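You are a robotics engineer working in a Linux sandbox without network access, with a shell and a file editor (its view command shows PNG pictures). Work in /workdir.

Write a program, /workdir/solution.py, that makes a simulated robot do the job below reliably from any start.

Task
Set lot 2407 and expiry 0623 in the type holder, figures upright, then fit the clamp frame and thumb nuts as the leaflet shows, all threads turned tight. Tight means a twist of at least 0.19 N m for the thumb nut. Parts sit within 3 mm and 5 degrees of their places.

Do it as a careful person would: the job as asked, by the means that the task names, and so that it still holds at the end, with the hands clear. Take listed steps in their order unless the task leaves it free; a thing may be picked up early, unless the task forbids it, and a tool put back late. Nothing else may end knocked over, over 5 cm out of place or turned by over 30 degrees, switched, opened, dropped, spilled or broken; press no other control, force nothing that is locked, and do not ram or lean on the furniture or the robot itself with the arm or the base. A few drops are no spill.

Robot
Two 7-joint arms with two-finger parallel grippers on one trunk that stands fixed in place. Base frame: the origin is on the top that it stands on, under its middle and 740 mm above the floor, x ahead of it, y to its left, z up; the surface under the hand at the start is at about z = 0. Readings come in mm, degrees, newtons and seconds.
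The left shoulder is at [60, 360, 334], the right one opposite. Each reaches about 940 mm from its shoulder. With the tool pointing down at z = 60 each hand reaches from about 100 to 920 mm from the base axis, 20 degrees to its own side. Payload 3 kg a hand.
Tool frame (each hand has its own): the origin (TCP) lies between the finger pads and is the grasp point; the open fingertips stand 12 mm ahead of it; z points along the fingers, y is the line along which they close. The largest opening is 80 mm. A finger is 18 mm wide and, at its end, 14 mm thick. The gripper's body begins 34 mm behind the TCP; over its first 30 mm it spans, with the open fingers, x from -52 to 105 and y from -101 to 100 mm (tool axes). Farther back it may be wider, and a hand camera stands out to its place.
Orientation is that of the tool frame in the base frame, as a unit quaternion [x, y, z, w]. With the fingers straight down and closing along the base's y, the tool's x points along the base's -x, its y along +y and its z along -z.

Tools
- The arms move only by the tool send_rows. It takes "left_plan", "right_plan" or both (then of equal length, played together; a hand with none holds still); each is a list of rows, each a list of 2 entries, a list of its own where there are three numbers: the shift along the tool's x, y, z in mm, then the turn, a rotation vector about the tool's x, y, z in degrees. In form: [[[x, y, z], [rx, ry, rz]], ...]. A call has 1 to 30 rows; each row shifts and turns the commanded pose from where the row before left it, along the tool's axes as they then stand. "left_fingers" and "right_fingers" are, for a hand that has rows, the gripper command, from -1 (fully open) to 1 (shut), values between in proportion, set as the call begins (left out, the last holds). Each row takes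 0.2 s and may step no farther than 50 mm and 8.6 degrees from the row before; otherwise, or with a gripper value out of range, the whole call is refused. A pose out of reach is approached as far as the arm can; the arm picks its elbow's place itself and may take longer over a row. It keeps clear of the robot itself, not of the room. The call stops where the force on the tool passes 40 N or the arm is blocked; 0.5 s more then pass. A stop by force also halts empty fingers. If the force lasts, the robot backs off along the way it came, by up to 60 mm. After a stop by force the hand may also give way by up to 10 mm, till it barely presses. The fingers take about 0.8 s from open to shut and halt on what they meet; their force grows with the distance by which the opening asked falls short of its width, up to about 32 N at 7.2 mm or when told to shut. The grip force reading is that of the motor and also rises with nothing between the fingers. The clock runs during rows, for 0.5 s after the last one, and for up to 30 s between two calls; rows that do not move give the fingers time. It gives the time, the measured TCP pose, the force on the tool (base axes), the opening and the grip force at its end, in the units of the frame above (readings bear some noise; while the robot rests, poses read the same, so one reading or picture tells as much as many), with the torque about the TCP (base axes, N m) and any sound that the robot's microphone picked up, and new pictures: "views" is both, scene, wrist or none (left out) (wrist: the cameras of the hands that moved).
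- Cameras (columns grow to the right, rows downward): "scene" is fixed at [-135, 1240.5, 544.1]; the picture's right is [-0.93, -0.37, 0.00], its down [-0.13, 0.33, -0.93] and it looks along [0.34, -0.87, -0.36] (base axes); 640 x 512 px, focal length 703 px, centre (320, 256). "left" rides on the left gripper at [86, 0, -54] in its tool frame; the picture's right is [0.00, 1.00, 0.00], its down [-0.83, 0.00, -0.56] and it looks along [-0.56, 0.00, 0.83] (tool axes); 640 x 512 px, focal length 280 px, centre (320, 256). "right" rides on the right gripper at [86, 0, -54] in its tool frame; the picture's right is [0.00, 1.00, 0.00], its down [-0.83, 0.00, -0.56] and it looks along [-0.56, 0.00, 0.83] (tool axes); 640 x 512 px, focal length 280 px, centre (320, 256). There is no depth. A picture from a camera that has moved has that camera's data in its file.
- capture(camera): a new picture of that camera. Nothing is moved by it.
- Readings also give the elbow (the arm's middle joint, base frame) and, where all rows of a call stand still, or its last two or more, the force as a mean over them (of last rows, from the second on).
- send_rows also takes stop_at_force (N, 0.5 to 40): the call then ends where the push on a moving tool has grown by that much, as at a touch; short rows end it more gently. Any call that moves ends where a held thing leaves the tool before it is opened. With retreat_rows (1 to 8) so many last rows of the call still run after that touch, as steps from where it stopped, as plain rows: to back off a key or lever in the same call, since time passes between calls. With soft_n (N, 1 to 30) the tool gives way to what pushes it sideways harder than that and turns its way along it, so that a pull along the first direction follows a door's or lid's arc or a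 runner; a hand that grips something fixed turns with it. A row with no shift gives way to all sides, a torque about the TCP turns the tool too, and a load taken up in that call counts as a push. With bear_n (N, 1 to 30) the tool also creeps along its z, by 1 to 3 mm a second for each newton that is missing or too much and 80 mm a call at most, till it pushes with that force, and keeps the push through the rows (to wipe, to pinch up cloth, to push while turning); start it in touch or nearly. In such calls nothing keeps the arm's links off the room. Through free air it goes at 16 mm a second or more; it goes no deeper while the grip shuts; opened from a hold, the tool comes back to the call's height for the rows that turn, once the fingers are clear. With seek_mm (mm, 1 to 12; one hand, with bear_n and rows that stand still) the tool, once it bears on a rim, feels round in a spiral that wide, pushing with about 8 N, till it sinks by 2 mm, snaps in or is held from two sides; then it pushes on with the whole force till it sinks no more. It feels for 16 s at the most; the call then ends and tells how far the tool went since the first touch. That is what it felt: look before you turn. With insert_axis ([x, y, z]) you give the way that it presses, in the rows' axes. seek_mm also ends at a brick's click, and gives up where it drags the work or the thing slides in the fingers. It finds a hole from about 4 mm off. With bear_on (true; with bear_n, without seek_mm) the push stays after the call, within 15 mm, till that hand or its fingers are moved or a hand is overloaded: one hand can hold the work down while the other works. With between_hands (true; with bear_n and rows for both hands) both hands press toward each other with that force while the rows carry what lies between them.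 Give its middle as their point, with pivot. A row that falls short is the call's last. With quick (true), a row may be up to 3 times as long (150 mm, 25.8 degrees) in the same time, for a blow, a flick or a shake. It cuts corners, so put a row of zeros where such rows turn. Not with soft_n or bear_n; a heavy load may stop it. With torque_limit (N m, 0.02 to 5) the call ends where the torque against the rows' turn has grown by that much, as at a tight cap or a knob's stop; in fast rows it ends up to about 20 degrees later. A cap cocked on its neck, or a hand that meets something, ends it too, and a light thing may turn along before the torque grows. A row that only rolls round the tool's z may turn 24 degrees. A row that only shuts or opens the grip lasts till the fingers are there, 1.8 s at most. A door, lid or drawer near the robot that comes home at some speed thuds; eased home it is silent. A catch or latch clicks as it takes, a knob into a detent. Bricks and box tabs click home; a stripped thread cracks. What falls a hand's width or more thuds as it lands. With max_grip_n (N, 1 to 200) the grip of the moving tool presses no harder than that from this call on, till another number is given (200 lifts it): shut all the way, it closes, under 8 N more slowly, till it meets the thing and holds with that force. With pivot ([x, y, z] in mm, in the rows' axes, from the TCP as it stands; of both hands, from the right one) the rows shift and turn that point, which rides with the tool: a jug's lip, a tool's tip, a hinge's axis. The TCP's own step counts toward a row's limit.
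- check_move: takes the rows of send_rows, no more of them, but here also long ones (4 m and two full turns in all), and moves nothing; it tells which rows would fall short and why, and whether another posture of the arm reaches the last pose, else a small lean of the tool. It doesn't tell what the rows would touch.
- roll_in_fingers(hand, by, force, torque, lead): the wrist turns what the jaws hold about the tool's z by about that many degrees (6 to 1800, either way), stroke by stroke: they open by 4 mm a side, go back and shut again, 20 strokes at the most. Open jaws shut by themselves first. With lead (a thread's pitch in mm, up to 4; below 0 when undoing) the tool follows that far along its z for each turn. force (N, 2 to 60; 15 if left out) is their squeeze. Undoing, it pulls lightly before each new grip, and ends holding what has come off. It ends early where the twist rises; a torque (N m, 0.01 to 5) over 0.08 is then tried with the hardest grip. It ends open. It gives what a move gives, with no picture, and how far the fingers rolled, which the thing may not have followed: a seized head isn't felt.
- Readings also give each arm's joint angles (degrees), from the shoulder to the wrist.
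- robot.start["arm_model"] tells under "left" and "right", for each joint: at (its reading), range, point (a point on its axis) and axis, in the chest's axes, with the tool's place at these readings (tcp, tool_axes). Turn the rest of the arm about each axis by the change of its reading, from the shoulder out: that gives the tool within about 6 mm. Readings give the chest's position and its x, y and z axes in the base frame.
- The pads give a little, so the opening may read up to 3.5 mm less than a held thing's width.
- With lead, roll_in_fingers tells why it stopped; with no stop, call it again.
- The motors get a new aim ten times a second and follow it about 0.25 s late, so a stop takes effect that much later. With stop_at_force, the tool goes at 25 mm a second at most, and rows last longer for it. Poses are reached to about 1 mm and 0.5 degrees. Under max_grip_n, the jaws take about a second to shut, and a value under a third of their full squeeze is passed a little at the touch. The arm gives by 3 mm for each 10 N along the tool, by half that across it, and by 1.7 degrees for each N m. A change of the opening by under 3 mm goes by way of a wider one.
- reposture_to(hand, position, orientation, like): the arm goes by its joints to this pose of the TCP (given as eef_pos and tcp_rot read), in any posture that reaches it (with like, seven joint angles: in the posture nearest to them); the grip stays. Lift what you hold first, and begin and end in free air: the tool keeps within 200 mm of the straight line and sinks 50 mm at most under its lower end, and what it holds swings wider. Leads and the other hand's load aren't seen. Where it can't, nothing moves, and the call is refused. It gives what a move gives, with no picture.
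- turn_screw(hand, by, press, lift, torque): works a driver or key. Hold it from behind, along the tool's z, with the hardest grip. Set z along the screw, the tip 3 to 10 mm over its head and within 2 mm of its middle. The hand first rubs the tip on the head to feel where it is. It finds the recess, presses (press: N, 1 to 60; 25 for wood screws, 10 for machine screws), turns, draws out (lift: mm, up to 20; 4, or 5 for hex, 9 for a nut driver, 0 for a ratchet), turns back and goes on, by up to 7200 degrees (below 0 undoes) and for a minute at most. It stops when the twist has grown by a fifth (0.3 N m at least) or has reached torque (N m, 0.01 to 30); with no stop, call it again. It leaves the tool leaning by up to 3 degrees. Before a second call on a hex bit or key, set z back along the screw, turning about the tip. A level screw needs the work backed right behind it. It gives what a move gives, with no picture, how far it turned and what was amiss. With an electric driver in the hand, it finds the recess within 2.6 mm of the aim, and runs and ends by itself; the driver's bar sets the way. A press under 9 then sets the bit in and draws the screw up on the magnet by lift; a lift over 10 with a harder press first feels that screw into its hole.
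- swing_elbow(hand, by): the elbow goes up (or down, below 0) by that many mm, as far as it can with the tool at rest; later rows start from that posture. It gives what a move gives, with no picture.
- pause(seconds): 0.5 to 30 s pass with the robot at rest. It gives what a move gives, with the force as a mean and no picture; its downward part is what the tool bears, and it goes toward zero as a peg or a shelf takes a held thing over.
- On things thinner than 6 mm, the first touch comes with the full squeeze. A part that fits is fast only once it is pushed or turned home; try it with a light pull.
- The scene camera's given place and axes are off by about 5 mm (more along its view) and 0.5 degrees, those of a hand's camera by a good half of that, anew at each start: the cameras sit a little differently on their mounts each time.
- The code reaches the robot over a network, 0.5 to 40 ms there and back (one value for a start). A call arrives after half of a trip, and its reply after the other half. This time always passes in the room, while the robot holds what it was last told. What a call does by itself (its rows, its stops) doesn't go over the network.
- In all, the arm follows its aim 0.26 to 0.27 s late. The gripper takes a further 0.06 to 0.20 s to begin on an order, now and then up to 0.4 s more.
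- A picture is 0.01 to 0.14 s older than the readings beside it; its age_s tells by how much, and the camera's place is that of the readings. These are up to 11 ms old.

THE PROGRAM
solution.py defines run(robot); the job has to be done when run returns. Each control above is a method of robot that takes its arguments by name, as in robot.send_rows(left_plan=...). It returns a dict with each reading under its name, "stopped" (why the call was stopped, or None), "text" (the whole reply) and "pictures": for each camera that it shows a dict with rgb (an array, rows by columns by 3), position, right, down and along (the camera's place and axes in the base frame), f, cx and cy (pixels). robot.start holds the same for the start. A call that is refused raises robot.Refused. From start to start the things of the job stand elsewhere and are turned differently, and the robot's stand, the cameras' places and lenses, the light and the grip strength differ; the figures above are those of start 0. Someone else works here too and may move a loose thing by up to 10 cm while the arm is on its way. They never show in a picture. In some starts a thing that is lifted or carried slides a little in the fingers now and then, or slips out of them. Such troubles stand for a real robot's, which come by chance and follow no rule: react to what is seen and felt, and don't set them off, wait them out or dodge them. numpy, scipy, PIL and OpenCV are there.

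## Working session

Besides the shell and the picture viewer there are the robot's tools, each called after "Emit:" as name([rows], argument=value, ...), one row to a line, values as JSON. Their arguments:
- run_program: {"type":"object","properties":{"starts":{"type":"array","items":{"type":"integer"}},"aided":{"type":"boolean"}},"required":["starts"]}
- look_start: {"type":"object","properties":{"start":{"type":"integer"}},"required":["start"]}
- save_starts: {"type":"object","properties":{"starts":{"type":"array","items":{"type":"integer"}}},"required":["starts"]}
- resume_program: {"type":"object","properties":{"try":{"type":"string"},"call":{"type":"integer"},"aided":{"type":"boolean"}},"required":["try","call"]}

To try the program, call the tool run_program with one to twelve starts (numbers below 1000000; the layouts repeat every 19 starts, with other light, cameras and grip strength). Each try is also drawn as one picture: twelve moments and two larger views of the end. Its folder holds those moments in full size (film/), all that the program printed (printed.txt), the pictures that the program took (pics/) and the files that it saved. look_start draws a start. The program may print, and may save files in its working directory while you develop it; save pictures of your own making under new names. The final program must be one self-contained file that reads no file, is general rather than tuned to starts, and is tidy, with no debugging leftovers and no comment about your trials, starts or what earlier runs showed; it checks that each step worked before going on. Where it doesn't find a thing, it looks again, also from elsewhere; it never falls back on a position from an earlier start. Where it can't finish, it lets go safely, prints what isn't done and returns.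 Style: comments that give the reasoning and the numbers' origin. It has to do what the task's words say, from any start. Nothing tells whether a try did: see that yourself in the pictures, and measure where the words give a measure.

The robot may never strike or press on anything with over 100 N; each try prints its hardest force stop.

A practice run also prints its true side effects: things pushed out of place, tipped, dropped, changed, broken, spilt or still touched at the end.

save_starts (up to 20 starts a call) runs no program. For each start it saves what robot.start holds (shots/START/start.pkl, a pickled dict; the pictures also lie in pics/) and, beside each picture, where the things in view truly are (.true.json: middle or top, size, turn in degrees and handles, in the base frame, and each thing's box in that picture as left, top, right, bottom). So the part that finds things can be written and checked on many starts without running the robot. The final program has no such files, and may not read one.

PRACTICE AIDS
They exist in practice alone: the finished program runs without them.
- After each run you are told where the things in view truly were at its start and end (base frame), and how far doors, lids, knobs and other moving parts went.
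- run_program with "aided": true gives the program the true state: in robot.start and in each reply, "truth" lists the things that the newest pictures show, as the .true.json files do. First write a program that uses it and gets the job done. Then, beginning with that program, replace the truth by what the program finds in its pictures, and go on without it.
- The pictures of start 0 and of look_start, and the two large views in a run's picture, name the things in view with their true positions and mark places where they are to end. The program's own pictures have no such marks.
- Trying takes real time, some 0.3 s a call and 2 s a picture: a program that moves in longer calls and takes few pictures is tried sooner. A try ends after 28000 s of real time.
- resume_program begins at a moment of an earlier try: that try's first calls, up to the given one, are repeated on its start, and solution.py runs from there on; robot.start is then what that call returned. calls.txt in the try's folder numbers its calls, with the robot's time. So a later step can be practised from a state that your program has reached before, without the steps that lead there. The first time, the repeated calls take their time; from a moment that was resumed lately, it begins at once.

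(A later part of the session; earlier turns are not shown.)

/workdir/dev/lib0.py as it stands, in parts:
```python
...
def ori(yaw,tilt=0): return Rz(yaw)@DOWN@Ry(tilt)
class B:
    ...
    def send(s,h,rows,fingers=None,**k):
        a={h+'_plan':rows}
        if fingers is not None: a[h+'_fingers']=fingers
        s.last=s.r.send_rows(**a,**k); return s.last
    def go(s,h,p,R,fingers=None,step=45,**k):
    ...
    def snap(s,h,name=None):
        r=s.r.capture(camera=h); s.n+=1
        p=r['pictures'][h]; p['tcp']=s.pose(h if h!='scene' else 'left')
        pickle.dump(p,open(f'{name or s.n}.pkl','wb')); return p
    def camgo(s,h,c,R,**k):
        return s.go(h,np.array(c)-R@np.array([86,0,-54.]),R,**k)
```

Emit:
run_program(starts=[1])

```text
start 1: the program ran to its end; ended at 79 s after 71 calls; force stops 0; side effects: none; picture: runs/004_start1/film.png
truly, at the start (base frame, mm): figure two type middle [305.0, -134.0, 14.0], turned -25.0 degrees; figure four type middle [269.0, 295.0, 14.0], turned 26.0 degrees; figure zero type middle [467.0, 305.0, 14.0], turned -146.0 degrees; figure seven type middle [456.0, -66.0, 14.0], turned 83.0 degrees; figure zero type middle [467.0, 186.0, 14.0], turned -168.0 degrees; figure six type middle [322.0, -30.0, 14.0], turned 10.0 degrees; figure two type middle [401.0, -36.0, 14.0], turned 144.0 degrees; figure three type middle [369.0, -168.0, 14.0], turned 25.0 degrees; blue clamp frame middle [423.0, -334.0, 18.0], turned -85.0 degrees; thumb nut middle [235.0, -270.0, 9.0], turned -27.0 degrees; thumb nut middle [193.0, -185.0, 9.0], turned -150.0 degrees; code leaflet middle [606.0, -64.0, 133.0], turned -94.0 degrees; figure one type middle [390.0, 241.0, 22.0], turned -90.0 degrees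; type board middle [365.0, 225.0, 7.0], turned -90.0 degrees; figure eight type middle [340.0, 145.0, 22.0], turned -90.0 degrees; figure five type middle [340.0, 241.0, 22.0], turned -90.0 degrees
truly, at the end (base frame, mm): figure two type middle [305.0, -134.0, 14.0], turned -25.0 degrees; figure four type middle [269.0, 295.0, 14.0], turned 26.0 degrees; figure zero type middle [467.0, 305.0, 14.0], turned -146.0 degrees; figure seven type middle [456.0, -66.0, 14.0], turned 83.0 degrees; figure zero type middle [467.0, 186.0, 14.0], turned -168.0 degrees; figure six type middle [356.0, -95.0, 14.0], turned 11.0 degrees; figure two type middle [401.0, -36.0, 14.0], turned 144.0 degrees; figure three type middle [369.0, -168.0, 14.0], turned 25.0 degrees; blue clamp frame middle [423.0, -334.0, 18.0], turned -85.0 degrees; thumb nut middle [235.0, -270.0, 9.0], turned -27.0 degrees; thumb nut middle [193.0, -185.0, 9.0], turned -150.0 degrees; figure five type middle [340.0, 241.0, 22.0], turned -90.0 degrees; figure eight type middle [340.0, 145.0, 22.0], turned -90.0 degrees; type board middle [365.0, 225.0, 7.0], turned -90.0 degrees; figure one type middle [390.0, 241.0, 22.0], turned -90.0 degrees; frame rest middle [423.0, -334.0, 7.0], turned -85.0 degrees
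 -187.9] t 24.1 F [-0.2, -0.8, 0.8]
right go [324.3 -43.   67.9] err [ 0.1  4.3 -0.1] [ 0.6 -0.  -0.1] q [-25.5, 37.0, 65.0, 146.4, -66.1, 36.4, -184.3] t 25.3 F [0.5, -0.4, -0.6]
right go [404.7 -30.9  58.1] err [-58.4  -7.4   7. ] [21.   9.1 93.8] q [-33.5, 53.1, 72.3, 145.1, -90.2, 52.3, -209.0] t 27.2 F [0.5, 0.4, 0.8]
right go [395.9 -32.3  58.1] err [-0.2  0.5  0.4] [0.3 0.3 0.3] q [-32.2, 52.1, 61.7, 135.4, -41.0, 36.3, -83.1] t 32.1 F [-0.1, 0.0, 0.3]
right go [416.7 -14.4  62.6] err [ 0.5  0.2 -0.3] [ 0.   0.2 -0.3] q [7.8, 31.7, 36.0, 124.8, -28.9, 48.3, 10.8] t 35.3 F [-0.3, -0.1, -0.4]
right go [ 400. -200.  200.] err [-0.6 -0.4  0.2] [-0.5 -0.1  0.5] q [-8.3, -20.4, 36.2, 158.8, 19.7, 39.4, 11.2] t 37.5 F [0.8, 0.6, -0.1]
right go [ 193.  -179.    64.2] err [-1.7 -3.3 -0.7] [-0.  -0.4 -0.2] q [-13.0, -39.6, 100.2, 170.9, 58.6, 43.5, 114.4] t 40.4 F [0.6, -0.4, -0.6]
right go [ 397. -334.  132.] err [ 1.2  1.5 -0.4] [-0.1 -0.1 -0.3] q [-66.2, -48.4, 85.1, 161.1, 69.9, 52.6, -42.5] t 43.6 F [0.0, 0.4, -1.2]
right go [ 421.2 -273.1   98.8] err [0.7 0.9 0.1] [-0.2  0.6 -0.2] q [-71.8, -39.6, 98.7, 154.7, 68.2, 42.6, -92.8] t 45.8 F [-0.9, 0.0, 0.7]
right go [ 421.2 -396.9   98.8] err [-0.6  0.1 -0.4] [-0.6  0.2  0.2] q [-87.4, -51.7, 96.5, 155.8, 78.2, 53.2, 2.9] t 49.6 F [0.0, 0.5, -0.2]
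left go [470.8 168.1  51.5] err [-0.2 -1.9 -1.2] [-0.1  0.1 -0. ] q [34.1, 20.1, -5.1, 142.4, 76.9, 16.9, -122.8] t 52.3 F [0.2, 0.4, -0.4]
left go [484.9 189.8  51.5] err [0.3 1.4 0.3] [ 0.1  0.2 -0.2] q [45.7, 30.9, -10.6, 125.6, 138.2, -14.2, -90.8] t 55.3 F [-0.1, 0.7, -0.5]
left go [463.2 203.9  51.5] err [ 8.4 -3.2 -0.5] [13.8  0.6 35.2] q [48.9, 40.2, -17.5, 111.9, 164.0, -32.6, -66.9] t 57.5 F [-0.8, -0.4, -0.2]
left go [339. 225. 126.] err [ 0.4 -0.6  0.5] [ 0.  -0.2  0.2] q [-8.9, 13.2, 39.9, 141.1, 162.6, -29.7, -134.8] t 60.0 F [-0.8, 0.7, 0.0]
left go [400. 300. 300.] err [ -53.7  -67.2 -154.6] [-0.1  0.1  0. ] q [-16.6, 11.4, 45.2, 140.1, 164.9, -32.8, -139.1] t 60.8 F [-0.1, 0.1, 0.2]
right go [ 400. -200.  200.] err [0.4 0.8 0.3] [0.3 0.1 0.5] q [-46.0, -54.1, 75.1, 153.7, 59.8, 64.3, -17.1] t 63.1 F [0.3, 0.3, 0.3]
left go [223.1 187.2 255.7] err [ 68.7  27.5 -64.7] [-25.1   9.  -77.2] q [-81.3, 27.4, 109.1, 150.9, 163.4, -32.6, -195.8] t 65.2 F [0.0, -0.7, -0.4]
right go [ 223.1 -187.2  255.7] err [ 1.5 -1.   0.7] [ 0.2 -0.2 -0.1] q [-4.9, -50.2, 27.4, 168.9, 46.4, 88.3, -145.4] t 69.4 F [0.0, -0.7, 0.6]
-1 80.1
-0.5 60.2
0 39.9
0.45 21.7
1 0.1
```

```bash
cd /workdir/runs/004_start1; head -24 printed.txt | cut -c1-420
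cat > /workdir/dev/mont.py <<'E'
import pickle,numpy as np,sys
from PIL import Image
def mont(ims,cols,out,scale=1):
    h,w=ims[0].shape[:2]
    M=np.zeros((h*((len(ims)+cols-1)//cols),w*cols,3),np.uint8)
    for i,m in enumerate(ims): M[h*(i//cols):h*(i//cols)+m.shape[0],w*(i%cols):w*(i%cols)+m.shape[1]]=m if m.ndim==3 else m[...,None]
    im=Image.fromarray(M)
    if scale!=1: im=im.resize((int(im.width*scale),int(im.height*scale)),Image.LANCZOS)
    im.save(out)
if __name__=='__main__':
    mont([pickle.load(open(f'{n}.pkl','rb'))['rgb'] for n in sys.argv[3:]],int(sys.argv[2]),sys.argv[1])
E
python3 /workdir/dev/mont.py /workdir/pics/a.png 3 h0 h8 m1 t2 z0 n0
```

```text
left go [400. 300. 300.] err [-0.3  0.9  0.4] [ 0.2 -0.2  0. ] q [10.5, -35.0, -0.7, 156.9, -0.3, 57.8, 10.1] t 1.6 F [-0.2, 0.5, 0.8]
right go [ 400. -200.  300.] err [1.6 2.  0.9] [ 0.1 -0.2  0.1] q [12.5, -28.7, 12.6, 151.6, 7.0, 56.6, 19.8] t 3.1 F [0.1, -1.1, 0.1]
right go [350. -50. 200.] err [-2.3 -1.6 -0.8] [0. 0. 0.] q [18.7, -10.0, 29.2, 150.9, 7.9, 38.2, 41.2] t 5.5 F [-0.3, -0.5, 0.1]
CHK [235, -270, 15] {'stopped': None, 'text': 'every row is in reach', 'every row is in reach': ''}
CHK [100, 0, 15] {'stopped': None, 'text': "right hand would fall short: row 1 (row 1: the arm would meet the robot's body; short by 38.0 mm and 0.0 degrees; no clear posture reaches the last pose from here; it does with the tool turned by [-21.0, 21.0, 0.0] degrees about the base axes)", 'right hand would fall short': "row 1 (row 1: the arm would meet the robot's body; short by 38.0 mm and 0.0 degrees; no clear post
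CHK [0, 0, 200] {'stopped': None, 'text': "right hand would fall short: row 1 (row 1: the arm would meet the robot's body; short by 90.0 mm and 0.0 degrees; no clear posture reaches the last pose from here)", 'right hand would fall short': "row 1 (row 1: the arm would meet the robot's body; short by 90.0 mm and 0.0 degrees; no clear posture reaches the last pose from here)"}
CHK [0, 0, 500] {'stopped': None, 'text': "right hand would fall short: row 1 (row 1: the arm would meet the robot's body; short by 37.0 mm and 0.0 degrees; no clear posture reaches the last pose from here; it does with the tool turned by [0.0, 15.0, 0.0] degrees about the base axes)", 'right hand would fall short': "row 1 (row 1: the arm would meet the robot's body; short by 37.0 mm and 0.0 degrees; no clear posture
CHK [60, -100, 15] {'stopped': None, 'text': "right hand would fall short: row 1 (row 1: the arm would meet the robot's body; short by 50.0 mm and 0.0 degrees; another posture of the arm reaches the last pose)", 'right hand would fall short': "row 1 (row 1: the arm would meet the robot's body; short by 50.0 mm and 0.0 degrees; another posture of the arm reaches the last pose)"}
CHK [150, -200, 15] {'stopped': None, 'text': "right hand would fall short: row 1 (row 1: the arm would meet the robot's body; short by 13.0 mm and 0.0 degrees; no clear posture reaches the last pose from here; it does with the tool turned by [-11.0, 11.0, 0.0] degrees about the base axes)", 'right hand would fall short': "row 1 (row 1: the arm would meet the robot's body; short by 13.0 mm and 0.0 degrees; no clear p
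CHK [350, 250, 300] {'stopped': None, 'text': 'right hand would fall short: row 1 (row 1: the arm would meet the other arm; short by 101.0 mm and 0.0 degrees; no clear posture reaches the last pose from here; it does with the tool turned by [30.0, 0.0, 0.0] degrees about the base axes)', 'right hand would fall short': 'row 1 (row 1: the arm would meet the other arm; short by 101.0 mm and 0.0 degrees; no clear posture
CHK [400, 300, 300] {'stopped': None, 'text': 'right hand would fall short: row 1 (row 1: the arm would meet the other arm; short by 153.0 mm and 0.0 degrees; no clear posture reaches the last pose from here)', 'right hand would fall short': 'row 1 (row 1: the arm would meet the other arm; short by 153.0 mm and 0.0 degrees; no clear posture reaches the last pose from here)'}
CHK [400, 480, 15] {'stopped': None, 'text': 'right hand would fall short: row 1 (row 1: the arm would meet the other arm; short by 343.0 mm and 0.0 degrees; no clear posture reaches the last pose from here)', 'right hand would fall short': 'row 1 (row 1: the arm would meet the other arm; short by 343.0 mm and 0.0 degrees; no clear posture reaches the last pose from here)'}
right go [227.8 -50.  153.6] err [ 2.4 -0.6 -0.6] [ 0.  -0.2  0.1] q [28.9, -15.0, 36.6, 164.1, 18.1, 29.2, 48.7] t 6.8 F [-0.2, 0.0, -1.0]
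right go [272.6  20.   87.2] err [-2.3 -0.9  0.5] [0.  0.5 0. ] q [23.4, 13.3, 33.8, 149.1, -19.7, 21.1, 75.0] t 8.7 F [-0.2, -0.4, 0.2]
right go [ 272.6 -110.    87.2] err [-0.2  1.5  1.5] [ 0.1 -0.1 -0.1] q [11.8, -1.6, 39.2, 168.4, 3.9, 12.9, 47.2] t 10.7 F [0.3, -0.2, -0.2]
right go [266.  -98.3  95.5] err [ 0.2 -0.5 -0.3] [-0.1 -0.1  0.1] q [18.1, -3.0, 35.7, 168.0, 7.3, 14.5, -13.3] t 13.6 F [-0.7, 0.5, 0.2]
right go [265.    2.   95.5] err [-0.9 -0.2  1.9] [-0.2  0.2 -0.3] q [21.1, 8.9, 36.5, 152.8, -14.9, 20.9, -19.2] t 15.0 F [-0.1, 0.2, 0.2]
right go [281.7 -69.9 137. ] err [-0.   1.  -1.4] [ 0.2 -0.4  0.1] q [17.3, -8.7, 38.4, 162.3, 13.6, 24.8, -87.0] t 16.6 F [-0.6, 0.2, -0.1]
right go [252.9  74.4  70.6] err [ 0.4 -3.2 -3.9] [-0.   0.5  0.3] q [30.3, 22.3, 31.1, 140.3, -30.8, 23.5, -41.6] t 17.9 F [0.2, 0.0, 0.1]
right go [252.  -27.5 137. ] err [0.4 1.5 2.5] [-0.1  0.3 -0.3] q [-42.2, 33.0, 93.1, 154.9, -54.8, 41.2, -202.2] t 22.9 F [-1.2, -0.1, -0.5]
right go [ 265.  -153.2   78.9] err [-6.7 62.3 30.3] [ -0.2   0.2 -15. ] q [-53.2, 32.5, 91.4, 162.7, -64.0, 36.5, -187.9] t 24.1 F [-0.2, -0.8, 0.8]
right go [324.3 -43.   67.9] err [ 0.1  4.3 -0.1] [ 0.6 -0.  -0.1] q [-25.5, 37.0, 65.0, 146.4, -66.1, 36.4, -184.3] t 25.3 F [0.5, -0.4, -0.6]
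right go [404.7 -30.9  58.1] err [-58.4  -7.4   7. ] [21.   9.1 93.8] q [-33.5, 53.1, 72.3, 145.1, -90.2, 52.3, -209.0] t 27.2 F [0.5, 0.4, 0.8]
right go [395.9 -32.3  58.1] err [-0.2  0.5  0.4] [0.3 0.3 0.3] q [-32.2, 52.1, 61.7, 135.4, -41.0, 36.3, -83.1] t 32.1 F [-0.1, 0.0, 0.3]
```

View /workdir/pics/a.png

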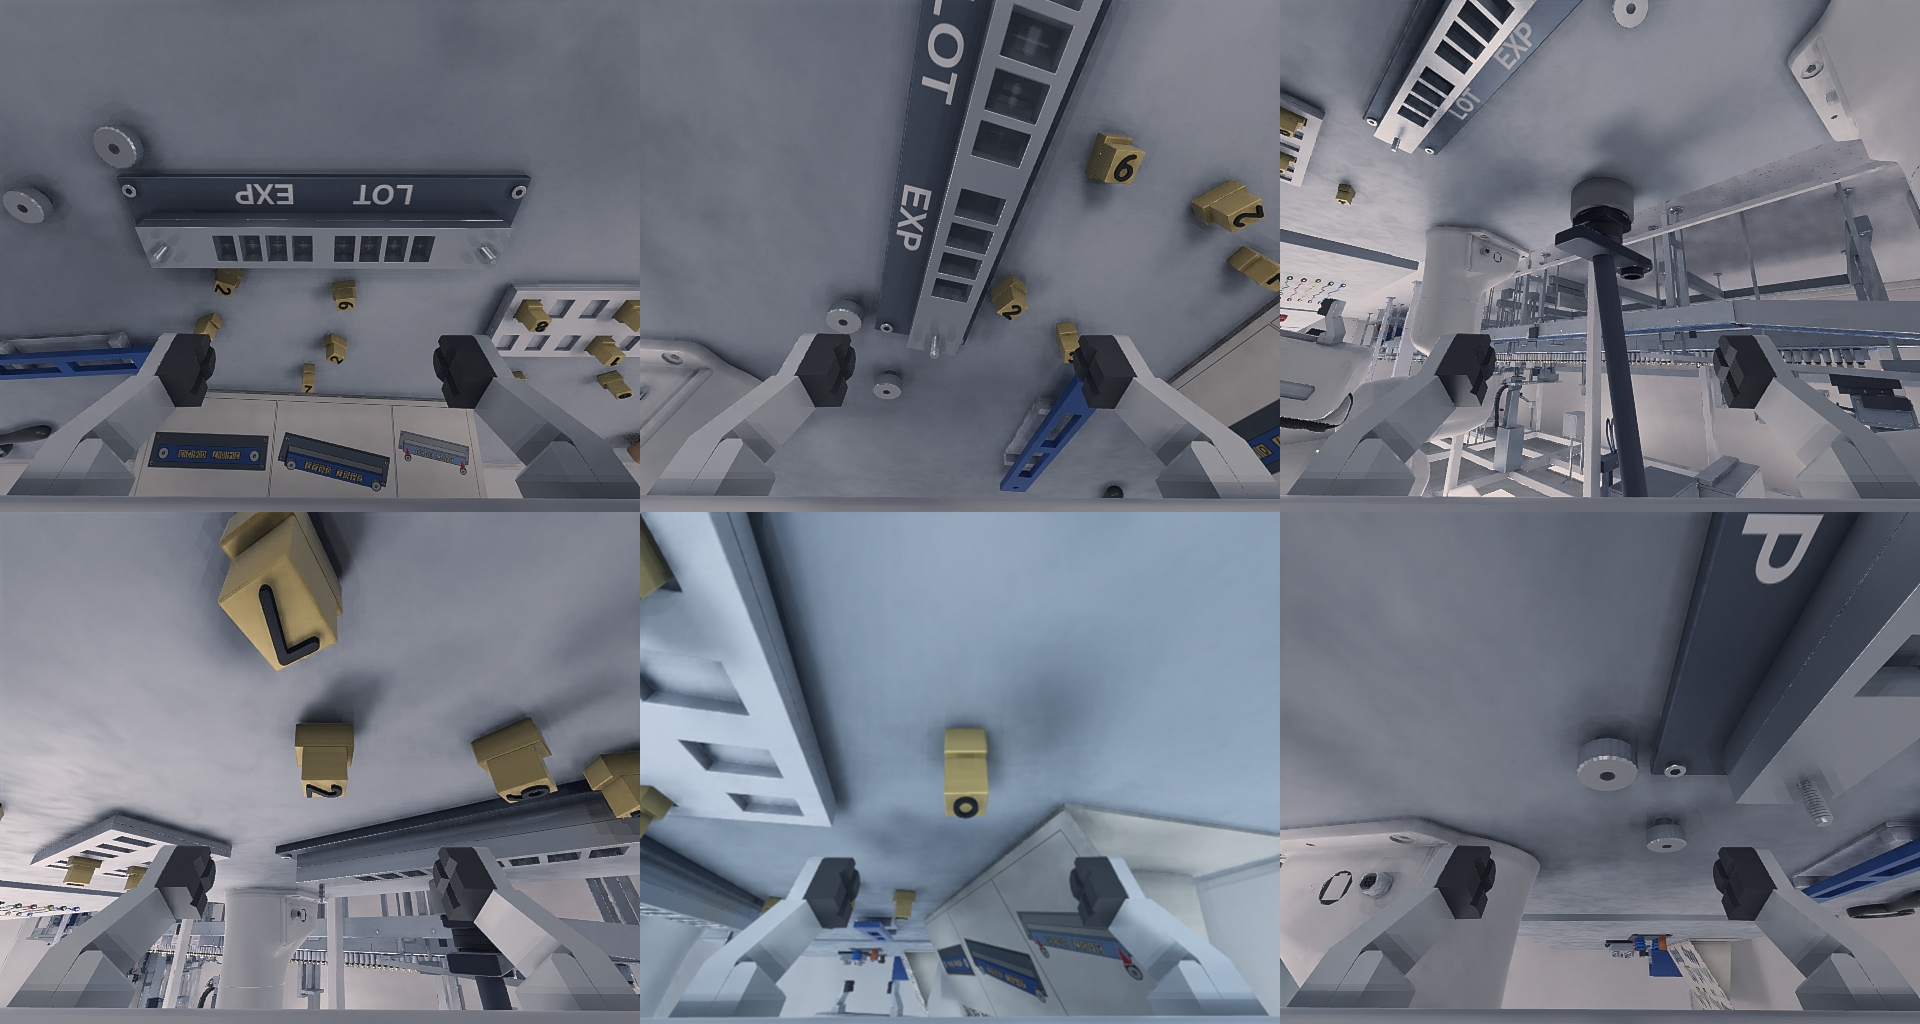

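```bash
cd /workdir; cat > dev/vis0.py <<'E'
import pickle,numpy as np,cv2
from scipy.spatial.transform import Rotation as Rot
def load(n,run='004_start1'): return pickle.load(open(f'/workdir/runs/{run}/{n}.pkl','rb'))
def camR(p,cal=None):
    R=np.array([p['right'],p['down'],p['along']],float).T; c=np.array(p['position'],float)
    if cal is not None:
        c=c+R@cal[:3]; R=R@Rot.from_rotvec(cal[3:],degrees=True).as_matrix()
    return c,R
def proj(p,X,cal=None):
    c,R=camR(p,cal); Y=(np.asarray(X,float)-c)@R
    return np.stack([p['cx']-.5+p['f']*Y[...,0]/Y[...,2],p['cy']-.5+p['f']*Y[...,1]/Y[...,2]],-1)
def rect(p,cx,cy,z,w,h,s=4,cal=None,yaw=0):
    # image: right = -y, up = +x
    u,v=np.meshgrid((np.arange(int(w*s))+.5)/s-w/2,(np.arange(int(h*s))+.5)/s-h/2)
    a=np.radians(yaw); dx,dy=-v,-u
    X=np.stack([cx+dx*np.cos(a)-dy*np.sin(a),cy+dx*np.sin(a)+dy*np.cos(a),0*u+z],-1)
    m=proj(p,X,cal).astype(np.float32)
    return cv2.remap(p['rgb'],m[...,0],m[...,1],cv2.INTER_CUBIC)
E
cd dev; python3 -c "
from vis0 import *; from mont import mont
ims=[rect(load(n),260,-50,z,340,110,4) for n,z in [('h0',30),('h1',30),('h2',30),('h0',8)]]
mont(ims,1,'../pics/a.png',0.9)"
```

```text
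(no output)
```

View /workdir/pics/a.png

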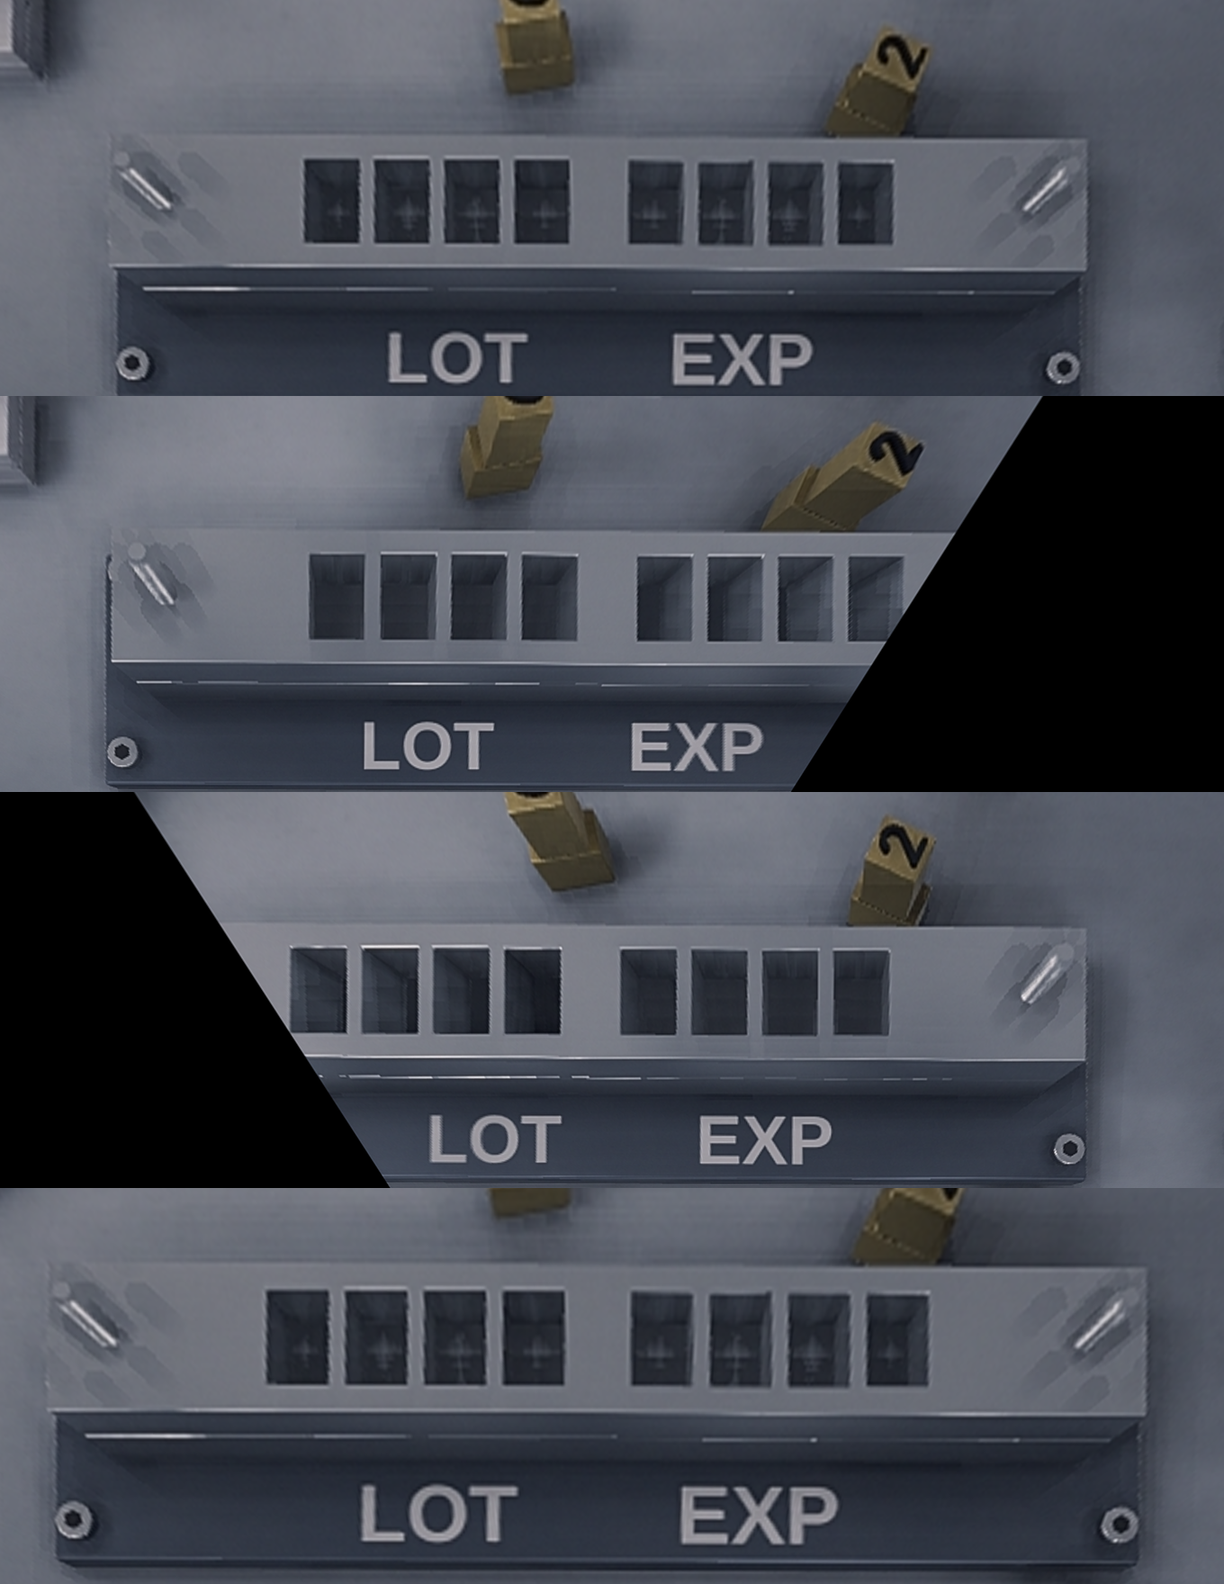

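```bash
cd /workdir/dev; cat > fit_holder.py <<'E'
from vis0 import *; from mont import mont
from scipy.optimize import least_squares
from scipy.ndimage import map_coordinates, gaussian_filter
def gray(p):
    if 'g' not in p: p['g']=gaussian_filter(p['rgb'].astype(np.float32).mean(2),0.7)
    return p['g']
def find(p,P,N,T,cal,rng,img=None,pol=True,minm=3):
    a=proj(p,P,cal); t=proj(p,P+0.1*T,cal)-a; n=proj(p,P+.1*N,cal)-a
    m=np.stack([-t[:,1],t[:,0]],1); m/=np.linalg.norm(m,axis=1)[:,None]; m*=np.sign((m*n).sum(1))[:,None]
    s=np.arange(-rng-1,rng+1.01,.5); Q=a[:,None]+s[None,:,None]*m[:,None]
    I=map_coordinates(gray(p) if img is None else img,[Q[...,1],Q[...,0]],order=1,mode='nearest')
    G=I[:,2:]-I[:,:-2]; s=s[1:-1]
    if not pol: G=abs(G)
    k=np.argmax(G[:,1:-1],1)+1; i=np.arange(len(k)); g0,g1,g2=G[i,k-1],G[i,k],G[i,k+1]
    d=s[k]+.5*.5*(g0-g2)/np.minimum(g0-2*g1+g2,-1e-6)
    ok=(g1>minm)&(g1>=g0)&(g1>=g2)&(a[:,0]>5)&(a[:,0]<635)&(a[:,1]>5)&(a[:,1]<490)&~((a[:,1]>325)&(abs(a[:,0]-320)>95))
    return a+d[:,None]*m,m,ok
def rectpts(cx,cy,z,hx,hy,n=5,sgn=1):
    P=[];N=[];T=[]
    for f in np.linspace(-.7,.7,n):
        for s in(-1,1):
            P+=[[cx+s*hx,cy+f*hy,z],[cx+f*hx,cy+s*hy,z]];N+=[[s*sgn,0,0],[0,s*sgn,0]];T+=[[0,1,0],[1,0,0]]
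    return P,N,T
def model(x):
    X,Y,yaw,z,pitch,first,hw,hd,L,W=x[:10]
    P=[];N=[];T=[]
    for s in(-1,1):
        for k in range(4):
            a,b,c=rectpts(0,s*(first+k*pitch),z,hd,hw);P+=a;N+=b;T+=c
    a,b,c=rectpts(0,0,z,W,L,12,-1);P+=a;N+=b;T+=c
    R=Rot.from_euler('z',yaw,degrees=True).as_matrix()
    return np.array(P)@R.T+[X,Y,0],np.array(N)@R.T,np.array(T)@R.T
if __name__=='__main__':
  pics=[load(f'h{i}') for i in range(9)]
  x=np.array([258,-46,0,35,19,15.5,7.5,11.5,132,18,0,0,0,0,0,0.])
  for it,(use,rng) in enumerate([([0,1,2],9),([0,1,2],6),([0,1,2],4),(range(9),8),(range(9),5),(range(9),3),(range(9),2),(range(9),2)]):
    P,N,T=model(x); obs=[(pics[i],)+find(pics[i],P,N,T,x[10:],rng) for i in use]
    x0=x.copy()
    def res(x,split=False):
        P,_,_=model(x)
        r=[((proj(p,P[ok],x[10:])-q[ok])*m[ok]).sum(1) for p,q,m,ok in obs]
        if split: return r
        return np.concatenate(r+[x[10:13]/2,x[13:]/.3]+([(x-x0)[4:10]*20] if it<2 else []))
    x=least_squares(res,x,loss='cauchy',f_scale=.5).x
    print(x.round(2),[(len(r),round(float(np.median(abs(r))),2)) for r in res(x,True)])
  for p in pics[:4]:
    c,R=camR(p); t,Rt=p['tcp']; print(((c-t)@Rt).round(2),Rot.from_matrix(Rt.T@R).as_rotvec(degrees=True).round(2))
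  np.save('cal1.npy',x)
E
python3 fit_holder.py
```

```text
[ 2.5682e+02 -4.6360e+01  3.0000e-02  3.4000e+01  1.9000e+01  1.5490e+01
  7.4600e+00  1.1440e+01  1.3291e+02  1.8000e+01 -1.0000e-02 -3.5000e-01
  1.0000e-01 -2.5000e-01  0.0000e+00 -2.7000e-01] [(201, 0.16), (189, 0.15), (194, 0.15)]
[ 2.5674e+02 -4.6330e+01  3.0000e-02  3.3960e+01  1.9000e+01  1.5480e+01
  7.4600e+00  1.1430e+01  1.3291e+02  1.8000e+01 -0.0000e+00 -4.5000e-01
  8.0000e-02 -2.6000e-01  1.0000e-02 -2.7000e-01] [(201, 0.14), (187, 0.12), (193, 0.14)]
[ 2.5674e+02 -4.6320e+01  3.0000e-02  3.3950e+01  1.9020e+01  1.5460e+01
  7.4500e+00  1.1420e+01  1.3292e+02  1.8000e+01  0.0000e+00 -4.5000e-01
  9.0000e-02 -2.6000e-01  1.0000e-02 -2.7000e-01] [(200, 0.14), (187, 0.12), (194, 0.13)]
[ 2.6004e+02 -4.8210e+01  0.0000e+00  2.9200e+01  1.9010e+01  1.5470e+01
  7.4300e+00  1.1410e+01  1.3288e+02  1.7950e+01 -1.8400e+00 -2.1000e-01
  5.8900e+00 -1.9000e-01 -1.0000e-02 -2.5000e-01] [(201, 0.18), (187, 0.13), (192, 0.16), (152, 0.41), (120, 0.27), (165, 0.21), (33, 18.83), (205, 0.13), (139, 0.25)]
[ 2.6007e+02 -4.8180e+01  2.0000e-02  2.8420e+01  1.9000e+01  1.5490e+01
  7.4400e+00  1.1430e+01  1.3292e+02  1.7920e+01 -1.8100e+00 -5.4000e-01
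  6.4500e+00 -1.6000e-01 -1.0000e-02 -2.5000e-01] [(201, 0.14), (187, 0.13), (194, 0.2), (175, 0.49), (154, 0.15), (204, 0.17), (100, 0.49), (206, 0.13), (169, 0.14)]
[ 2.6007e+02 -4.8180e+01  2.0000e-02  2.8370e+01  1.9000e+01  1.5500e+01
  7.4400e+00  1.1440e+01  1.3292e+02  1.7920e+01 -1.8000e+00 -5.6000e-01
  6.4800e+00 -1.6000e-01 -1.0000e-02 -2.5000e-01] [(200, 0.14), (189, 0.12), (194, 0.2), (175, 0.48), (154, 0.13), (202, 0.17), (101, 0.55), (204, 0.12), (168, 0.14)]
[ 2.6007e+02 -4.8180e+01  2.0000e-02  2.8520e+01  1.9000e+01  1.5490e+01
  7.4400e+00  1.1440e+01  1.3292e+02  1.7920e+01 -1.8000e+00 -4.8000e-01
  6.3600e+00 -1.6000e-01 -1.0000e-02 -2.5000e-01] [(200, 0.14), (189, 0.12), (194, 0.2), (175, 0.49), (154, 0.13), (202, 0.17), (99, 0.5), (203, 0.12), (166, 0.13)]
[ 2.6007e+02 -4.8180e+01  2.0000e-02  2.8520e+01  1.9000e+01  1.5490e+01
  7.4400e+00  1.1440e+01  1.3292e+02  1.7920e+01 -1.8000e+00 -4.8000e-01
  6.3600e+00 -1.6000e-01 -1.0000e-02 -2.5000e-01] [(200, 0.14), (189, 0.12), (194, 0.2), (175, 0.49), (154, 0.13), (202, 0.17), (99, 0.5), (203, 0.12), (166, 0.13)]
[ 86.49   1.63 -54.55] [-26.79 -26.81  87.04]
[ 86.54   1.7  -54.61] [-26.88 -26.89  87.04]
[ 85.99   1.96 -54.48] [-26.81 -26.87  87.04]
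[ 84.92   1.12 -54.48] [-26.77 -26.9   86.98]
```

```bash
cd /workdir; python3 - <<'E'
s=open('dev/lib0.py').read()
s=s.replace("        r=s.r.capture(camera=h); s.n+=1\n","        s.last=s.r.pause(seconds=0.7); r=s.r.capture(camera=h); s.n+=1\n        if s.n==1: print(r['text'])\n")
open('dev/lib0.py','w').write(s)
E
cat dev/lib0.py > solution.py; cat >> solution.py <<'E'
def run(robot):
    b=B(robot)
    Z=[[0,0,0],[0,0,0]]
    b.go('left',[450,470,200],ori(-90),fingers=0.5)
    for tilt in (0,20,30,40,-30,-45,-55,-65):
        R=ori(-90,tilt)
        b.go('left',[450,470,70],R); b.send('left',[Z]*3)
        r=b.go('left',[450,470,-10],R,step=4,stop_at_force=2)
        r=b.last=robot.pause(seconds=1)
        print('TILT',tilt,r['left_eef_pos'],r['left_ft_force'],r['left_wrist_torque'])
        if tilt in(30,-55): b.snap('scene',f's{tilt}')
        b.go('left',[450,470,70],R)
    b.go('left',[450,470,200],ori(-90))
    b.go('right',[400,-200,300],ori(0))
    home=[12.5, -28.7, 12.6, 151.6, 7.0, 56.6, 19.8]
    def look(name,t,yaw,tilt,d,h='right'):
        R=ori(yaw,tilt); a=R@np.array([-.56,0,.83])
        b.camgo(h,np.array(t)-a*d,R); b.snap(h,name)
    look('h0',[265,-50,25],0,0,220)
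    look('h1',[265,20,25],0,25,150)
    look('h2',[265,-110,25],0,-15,150)
    look('h3',[265,-100,25],60,25,170)
    look('h4',[265,0,25],90,0,150)
    look('h5',[265,-50,25],130,0,200)
    look('h6',[265,60,25],130,-15,130)
    look('h7',[265,-50,25],180,10,200)
    look('h8',[265,-140,25],180,0,130)
    look('n0',[235,-270,9],180,0,130)
    look('n1',[193,-185,9],150,-30,110)
    b.go('right',[350,-150,200],ori(90))
    for like,p,yaw in (([12.5,-28.7,12.6,151.6,7,56.6,19.8],[400,-200,200],0),([12.5,-28.7,12.6,151.6,7,56.6,19.8],[400,-300,150],0),([40,10,0,140,0,40,-60],[300,0,120],90),([0,10,40,140,0,40,-60],[300,0,120],90)):
        t=b.last['t']
        try:
            r=b.last=robot.reposture_to(hand='right',position=p,orientation=list(Rot.from_matrix(ori(yaw)).as_quat()),like=like)
            print('REPOST',r['t']-t,r['right_eef_pos'],r['right_joint angles'],r['stopped'],[k for k in r if k not in robot.start])
        except robot.Refused as e: print('REF',e)
    for k in range(6):
        r=b.send('right',[[[0.3,0,0],[0,0,0]]]+[Z]*2); print('small',r['right_eef_pos'],r['right_joint angles'])
    r=b.send('right',[[[40,0,0],[0,0,0]]]); print('big',r['right_eef_pos'])
    r=b.send('right',[Z]); print('zero',r['right_eef_pos'])
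    for k in range(3):
        r=b.last=robot.pause(seconds=.5); print('pause',r['right_eef_pos'])
E
```

```text
(no output)
```

Emit:
run_program(starts=[1], aided=true)

```text
start 1: the program ran to its end; ended at 129 s after 96 calls; force stops 1, the hardest at 40 N; side effects: none; picture: runs/005_start1/film.png
truly, at the start (base frame, mm): figure two type middle [305.0, -134.0, 14.0], turned -25.0 degrees; figure four type middle [269.0, 295.0, 14.0], turned 26.0 degrees; figure zero type middle [467.0, 305.0, 14.0], turned -146.0 degrees; figure seven type middle [456.0, -66.0, 14.0], turned 83.0 degrees; figure zero type middle [467.0, 186.0, 14.0], turned -168.0 degrees; figure six type middle [322.0, -30.0, 14.0], turned 10.0 degrees; figure two type middle [401.0, -36.0, 14.0], turned 144.0 degrees; figure three type middle [369.0, -168.0, 14.0], turned 25.0 degrees; blue clamp frame middle [423.0, -334.0, 18.0], turned -85.0 degrees; thumb nut middle [235.0, -270.0, 9.0], turned -27.0 degrees; thumb nut middle [193.0, -185.0, 9.0], turned -150.0 degrees; code leaflet middle [606.0, -64.0, 133.0], turned -94.0 degrees; figure one type middle [390.0, 241.0, 22.0], turned -90.0 degrees; type board middle [365.0, 225.0, 7.0], turned -90.0 degrees; figure eight type middle [340.0, 145.0, 22.0], turned -90.0 degrees; figure five type middle [340.0, 241.0, 22.0], turned -90.0 degrees
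truly, at the end (base frame, mm): figure two type middle [305.0, -134.0, 14.0], turned -25.0 degrees; figure four type middle [269.0, 295.0, 14.0], turned 26.0 degrees; figure zero type middle [467.0, 305.0, 14.0], turned -146.0 degrees; figure seven type middle [456.0, -66.0, 14.0], turned 83.0 degrees; figure zero type middle [467.0, 186.0, 14.0], turned -168.0 degrees; figure six type middle [322.0, -30.0, 14.0], turned 10.0 degrees; figure two type middle [401.0, -36.0, 14.0], turned 144.0 degrees; thumb nut middle [235.0, -270.0, 9.0], turned -27.0 degrees; thumb nut middle [193.0, -185.0, 9.0], turned -150.0 degrees; figure eight type middle [340.0, 145.0, 22.0], turned -90.0 degrees; type brush middle [635.0, 470.0, 17.0], turned -100.0 degrees; type board middle [365.0, 225.0, 7.0], turned -90.0 degrees; figure one type middle [390.0, 241.0, 22.0], turned -90.0 degrees; figure five type middle [340.0, 241.0, 22.0], turned -90.0 degrees; code leaflet middle [606.0, -64.0, 133.0], turned -94.0 degrees
0.7, 20.4, 30.9, 135.8, 13.6, 43.7, 40.0] t 76.3 F [-0.6, 0.1, -1.1]
right go [ 248.7 -110.    93.6] err [-0.4  0.9 -1.7] [-0.2 -0.2  0.3] q [23.8, -2.9, 21.4, 168.5, -71.3, 10.1, 115.6] t 79.7 F [-0.6, 0.1, -0.6]
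right go [279.2 -75.3 107.8] err [-0.9 -0.2  1.4] [ 0.1  0.  -0.1] q [39.9, 6.7, 13.4, 146.5, -5.6, 52.0, -2.1] t 83.3 F [-0.3, 0.2, -0.6]
right go [265.    2.   95.5] err [ 0.2 -1.3 -0.1] [ 0.   0.2 -0.2] q [40.6, 7.7, 18.3, 153.2, -7.3, 19.8, -24.4] t 86.2 F [-0.3, -0.5, 0.3]
right go [281.7 -69.9 137. ] err [ 0.7  0.8 -0.4] [ 0.1 -0.3  0.1] q [36.4, -7.5, 17.5, 162.4, 6.1, 24.7, -81.8] t 89.2 F [-0.2, -0.1, 0.5]
right go [265.8  59.1  80.5] err [-2.1 -0.4 -1.5] [-0.4  0.3 -0.1] q [42.7, 16.4, 20.6, 145.1, 29.7, 16.2, -96.2] t 91.7 F [0.5, -0.1, 0.1]
right go [271.2 -50.  139.8] err [ 0.4 -1.6  0.4] [ 0.3 -0.1  0.1] q [43.8, -7.7, 11.8, 163.9, -20.2, 18.8, -105.5] t 95.0 F [-0.1, -0.6, -0.5]
right go [ 251.8 -140.    78.9] err [-1.5  0.1  2.2] [ 0.1 -0.  -0.3] q [-24.2, -25.3, 93.7, 168.4, 70.3, 27.0, -178.5] t 99.8 F [0.4, 0.1, -0.2]
right go [ 221.8 -270.    62.9] err [17.3 80.9 10.6] [ 0.   0.1 -0.2] q [-20.2, -35.1, 93.5, 173.8, 84.7, 35.2, -189.6] t 102.1 F [-0.3, 0.0, 0.3]
right go [ 190.9 -183.8   53.5] err [ 1.7  1.4 -1. ] [0.  0.1 0.5] q [-45.6, -22.7, 97.5, 171.2, 81.1, 52.9, -176.1] t 105.1 F [0.3, -0.2, -0.4]
right go [ 350. -150.  200.] err [ 0.1 -1.3 -0.3] [-0.2 -0.2  0.3] q [-31.5, -54.5, 72.2, 157.1, 59.9, 64.2, -97.0] t 108.7 F [0.4, 0.1, -0.5]
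REPOST 3.3999999999999915 [399.7, -199.5, 199.9] [0.5, -18.5, 26.8, 158.8, 13.6, 38.6, 15.5] None ['stops so far']
REPOST 1.1000000000000085 [400.4, -300.1, 149.8] [-12.2, -14.2, 25.4, 165.6, 13.8, 28.0, 0.3] None ['stops so far']
REPOST 2.799999999999997 [299.8, 0.0, 119.7] [57.4, 5.0, -1.1, 150.4, 0.1, 24.7, -33.5] None ['stops so far']
REPOST 1.5 [299.9, -0.2, 119.8] [33.8, 5.4, 21.7, 150.3, -5.0, 24.8, -30.2] None ['stops so far']
small [299.9, -0.2, 119.8] [33.9, 5.4, 21.6, 150.3, -5.0, 24.8, -30.2]
small [300.7, -0.1, 119.7] [33.8, 5.5, 21.6, 150.2, -5.0, 24.8, -30.3]
small [300.7, -0.1, 119.8] [33.8, 5.5, 21.6, 150.2, -5.0, 24.8, -30.3]
small [300.0, -0.2, 119.8] [33.9, 5.4, 21.6, 150.3, -5.0, 24.8, -30.2]
small [300.0, -0.2, 119.8] [33.9, 5.4, 21.6, 150.3, -5.0, 24.8, -30.2]
small [299.8, -0.9, 120.7] [33.8, 5.1, 21.7, 150.5, -4.7, 24.9, -30.5]
big [299.2, -40.4, 119.4]
zero [299.0, -40.2, 119.2]
pause [299.0, -40.2, 119.2]
pause [299.0, -40.2, 119.2]
pause [299.0, -40.2, 119.2]
```

```bash
cd /workdir/runs/005_start1; grep -v "^left go" printed.txt | cut -c1-200; cd ../../dev; sed -i "s/load(f'h{i}')/load(f'h{i}','005_start1')/; s/x=np.array(\[258,-46,0,35,19,15.5,7.5,11.5,132,18,0,0,0,0,0,0.\])/np.set_printoptions(suppress=True,linewidth=200); x=np.array([260,-48.2,0,29,19,15.5,7.5,11.5,133,18,-1.8,-.5,6.3,0,0,0.])/" fit_holder.py; python3 fit_holder.py | tail -6
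```

```text
STOP stopped in row 17 (left hand): the force on the tool changed by as much as was asked; the commanded pose now lies on the row's line, as far along as the tool got
TILT 0 [451.3, 468.6, 12.3] [-0.8, 0.6, 0.4] [-0.01, -0.04, 0.02]
STOP stopped in row 16 (left hand): the force on the tool changed by as much as was asked; the commanded pose now lies on the row's line, as far along as the tool got
TILT 20 [450.3, 470.5, 14.6] [-0.1, -0.2, 0.4] [-0.03, 0.0, -0.01]
STOP stopped in row 16 (left hand): the force on the tool passed its limit at 40 N (the readings are from after the stop); the commanded pose is now the measured one
TILT 30 [449.8, 468.7, 15.2] [-0.2, 0.2, 0.6] [-0.01, -0.01, 0.0]
taken
STOP stopped in row 15 (left hand): the force on the tool changed by as much as was asked; the commanded pose now lies on the row's line, as far along as the tool got
TILT 40 [450.1, 469.1, 15.1] [-0.1, -0.1, 0.2] [0.02, 0.01, 0.02]
STOP stopped in row 16 (left hand): the force on the tool changed by as much as was asked; the commanded pose now lies on the row's line, as far along as the tool got
TILT -30 [450.7, 470.5, 15.2] [0.2, 0.5, 0.6] [0.02, 0.02, 0.01]
STOP stopped in row 12 (left hand): the force on the tool changed by as much as was asked; the commanded pose now lies on the row's line, as far along as the tool got
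TILT -45 [449.5, 471.7, 33.0] [-0.4, -0.2, 1.7] [0.05, 0.0, 0.04]
STOP stopped in row 7 (left hand): the force on the tool changed by as much as was asked; the commanded pose now lies on the row's line, as far along as the tool got
TILT -55 [450.8, 469.5, 50.4] [-0.1, 0.1, 0.2] [0.0, 0.01, 0.0]
STOP stopped in row 2 (left hand): the force on the tool changed by as much as was asked; the commanded pose now lies on the row's line, as far along as the tool got
TILT -65 [449.4, 470.2, 69.3] [0.9, 0.3, -0.4] [0.02, -0.04, 0.0]
right go [ 400. -200.  300.] err [0.9 0.1 0.8] [ 0.1 -0.2  0. ] q [12.5, -29.0, 12.4, 151.8, 7.0, 56.7, 19.6] t 71.8 F [-1.2, 0.3, -0.2]
right go [227.8 -50.  153.6] err [-1.3 -1.2  0.6] [ 0.2 -0.1  0.1] q [27.9, -15.9, 38.4, 164.2, 19.6, 30.0, 48.2] t 73.8 F [1.3, -0.1, 0.4]
right go [296.6  20.   88. ] err [ 0.5  0.8 -0.7] [ 0.1  0.7 -0.1] q [20.7, 20.4, 30.9, 135.8, 13.6, 43.7, 40.0] t 76.3 F [-0.6, 0.1, -1.1]
right go [ 248.7 -110.    93.6] err [-0.4  0.9 -1.7] [-0.2 -0.2  0.3] q [23.8, -2.9, 21.4, 168.5, -71.3, 10.1, 115.6] t 79.7 F [-0.6, 0.1, -0.6]
right go [279.2 -75.3 107.8] err [-0.9 -0.2  1.4] [ 0.1  0.  -0.1] q [39.9, 6.7, 13.4, 146.5, -5.6, 52.0, -2.1] t 83.3 F [-0.3, 0.2, -0.6]
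right go [265.    2.   95.5] err [ 0.2 -1.3 -0.1] [ 0.   0.2 -0.2] q [40.6, 7.7, 18.3, 153.2, -7.3, 19.8, -24.4] t 86.2 F [-0.3, -0.5, 0.3]
right go [281.7 -69.9 137. ] err [ 0.7  0.8 -0.4] [ 0.1 -0.3  0.1] q [36.4, -7.5, 17.5, 162.4, 6.1, 24.7, -81.8] t 89.2 F [-0.2, -0.1, 0.5]
right go [265.8  59.1  80.5] err [-2.1 -0.4 -1.5] [-0.4  0.3 -0.1] q [42.7, 16.4, 20.6, 145.1, 29.7, 16.2, -96.2] t 91.7 F [0.5, -0.1, 0.1]
right go [271.2 -50.  139.8] err [ 0.4 -1.6  0.4] [ 0.3 -0.1  0.1] q [43.8, -7.7, 11.8, 163.9, -20.2, 18.8, -105.5] t 95.0 F [-0.1, -0.6, -0.5]
right go [ 251.8 -140.    78.9] err [-1.5  0.1  2.2] [ 0.1 -0.  -0.3] q [-24.2, -25.3, 93.7, 168.4, 70.3, 27.0, -178.5] t 99.8 F [0.4, 0.1, -0.2]
right go [ 221.8 -270.    62.9] err [17.3 80.9 10.6] [ 0.   0.1 -0.2] q [-20.2, -35.1, 93.5, 173.8, 84.7, 35.2, -189.6] t 102.1 F [-0.3, 0.0, 0.3]
right go [ 190.9 -183.8   53.5] err [ 1.7  1.4 -1. ] [0.  0.1 0.5] q [-45.6, -22.7, 97.5, 171.2, 81.1, 52.9, -176.1] t 105.1 F [0.3, -0.2, -0.4]
right go [ 350. -150.  200.] err [ 0.1 -1.3 -0.3] [-0.2 -0.2  0.3] q [-31.5, -54.5, 72.2, 157.1, 59.9, 64.2, -97.0] t 108.7 F [0.4, 0.1, -0.5]
REPOST 3.3999999999999915 [399.7, -199.5, 199.9] [0.5, -18.5, 26.8, 158.8, 13.6, 38.6, 15.5] None ['stops so far']
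REPOST 1.1000000000000085 [400.4, -300.1, 149.8] [-12.2, -14.2, 25.4, 165.6, 13.8, 28.0, 0.3] None ['stops so far']
REPOST 2.799999999999997 [299.8, 0.0, 119.7] [57.4, 5.0, -1.1, 150.4, 0.1, 24.7, -33.5] None ['stops so far']
REPOST 1.5 [299.9, -0.2, 119.8] [33.8, 5.4, 21.7, 150.3, -5.0, 24.8, -30.2] None ['stops so far']
small [299.9, -0.2, 119.8] [33.9, 5.4, 21.6, 150.3, -5.0, 24.8, -30.2]
small [300.7, -0.1, 119.7] [33.8, 5.5, 21.6, 150.2, -5.0, 24.8, -30.3]
small [300.7, -0.1, 119.8] [33.8, 5.5, 21.6, 150.2, -5.0, 24.8, -30.3]
small [300.0, -0.2, 119.8] [33.9, 5.4, 21.6, 150.3, -5.0, 24.8, -30.2]
small [300.0, -0.2, 119.8] [33.9, 5.4, 21.6, 150.3, -5.0, 24.8, -30.2]
small [299.8, -0.9, 120.7] [33.8, 5.1, 21.7, 150.5, -4.7, 24.9, -30.5]
big [299.2, -40.4, 119.4]
zero [299.0, -40.2, 119.2]
pause [299.0, -40.2, 119.2]
pause [299.0, -40.2, 119.2]
pause [299.0, -40.2, 119.2]
[260.16 -48.31   0.04  32.59  19.    15.47   7.47  11.44 132.79  17.94  -1.67   2.49   3.03   0.05  -0.1   -0.27] [(198, 0.15), (194, 0.31), (190, 0.21), (167, 0.14), (154, 0.21), (203, 0.41), (100, 0.48), (201, 0.14), (160, 0.31)]
[260.16 -48.31   0.04  32.59  19.    15.47   7.47  11.44 132.79  17.94  -1.67   2.49   3.03   0.05  -0.1   -0.26] [(198, 0.15), (194, 0.31), (190, 0.21), (167, 0.14), (154, 0.21), (203, 0.42), (100, 0.48), (201, 0.14), (160, 0.31)]
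[ 86.    2.1 -54.5] [-26.86 -26.88  87.06]
[ 86.71   1.89 -54.13] [-26.82 -26.92  87.11]
[ 86.43   1.6  -54.42] [-26.86 -26.93  87.  ]
[ 84.95   0.94 -54.95] [-26.67 -26.86  87.12]
```

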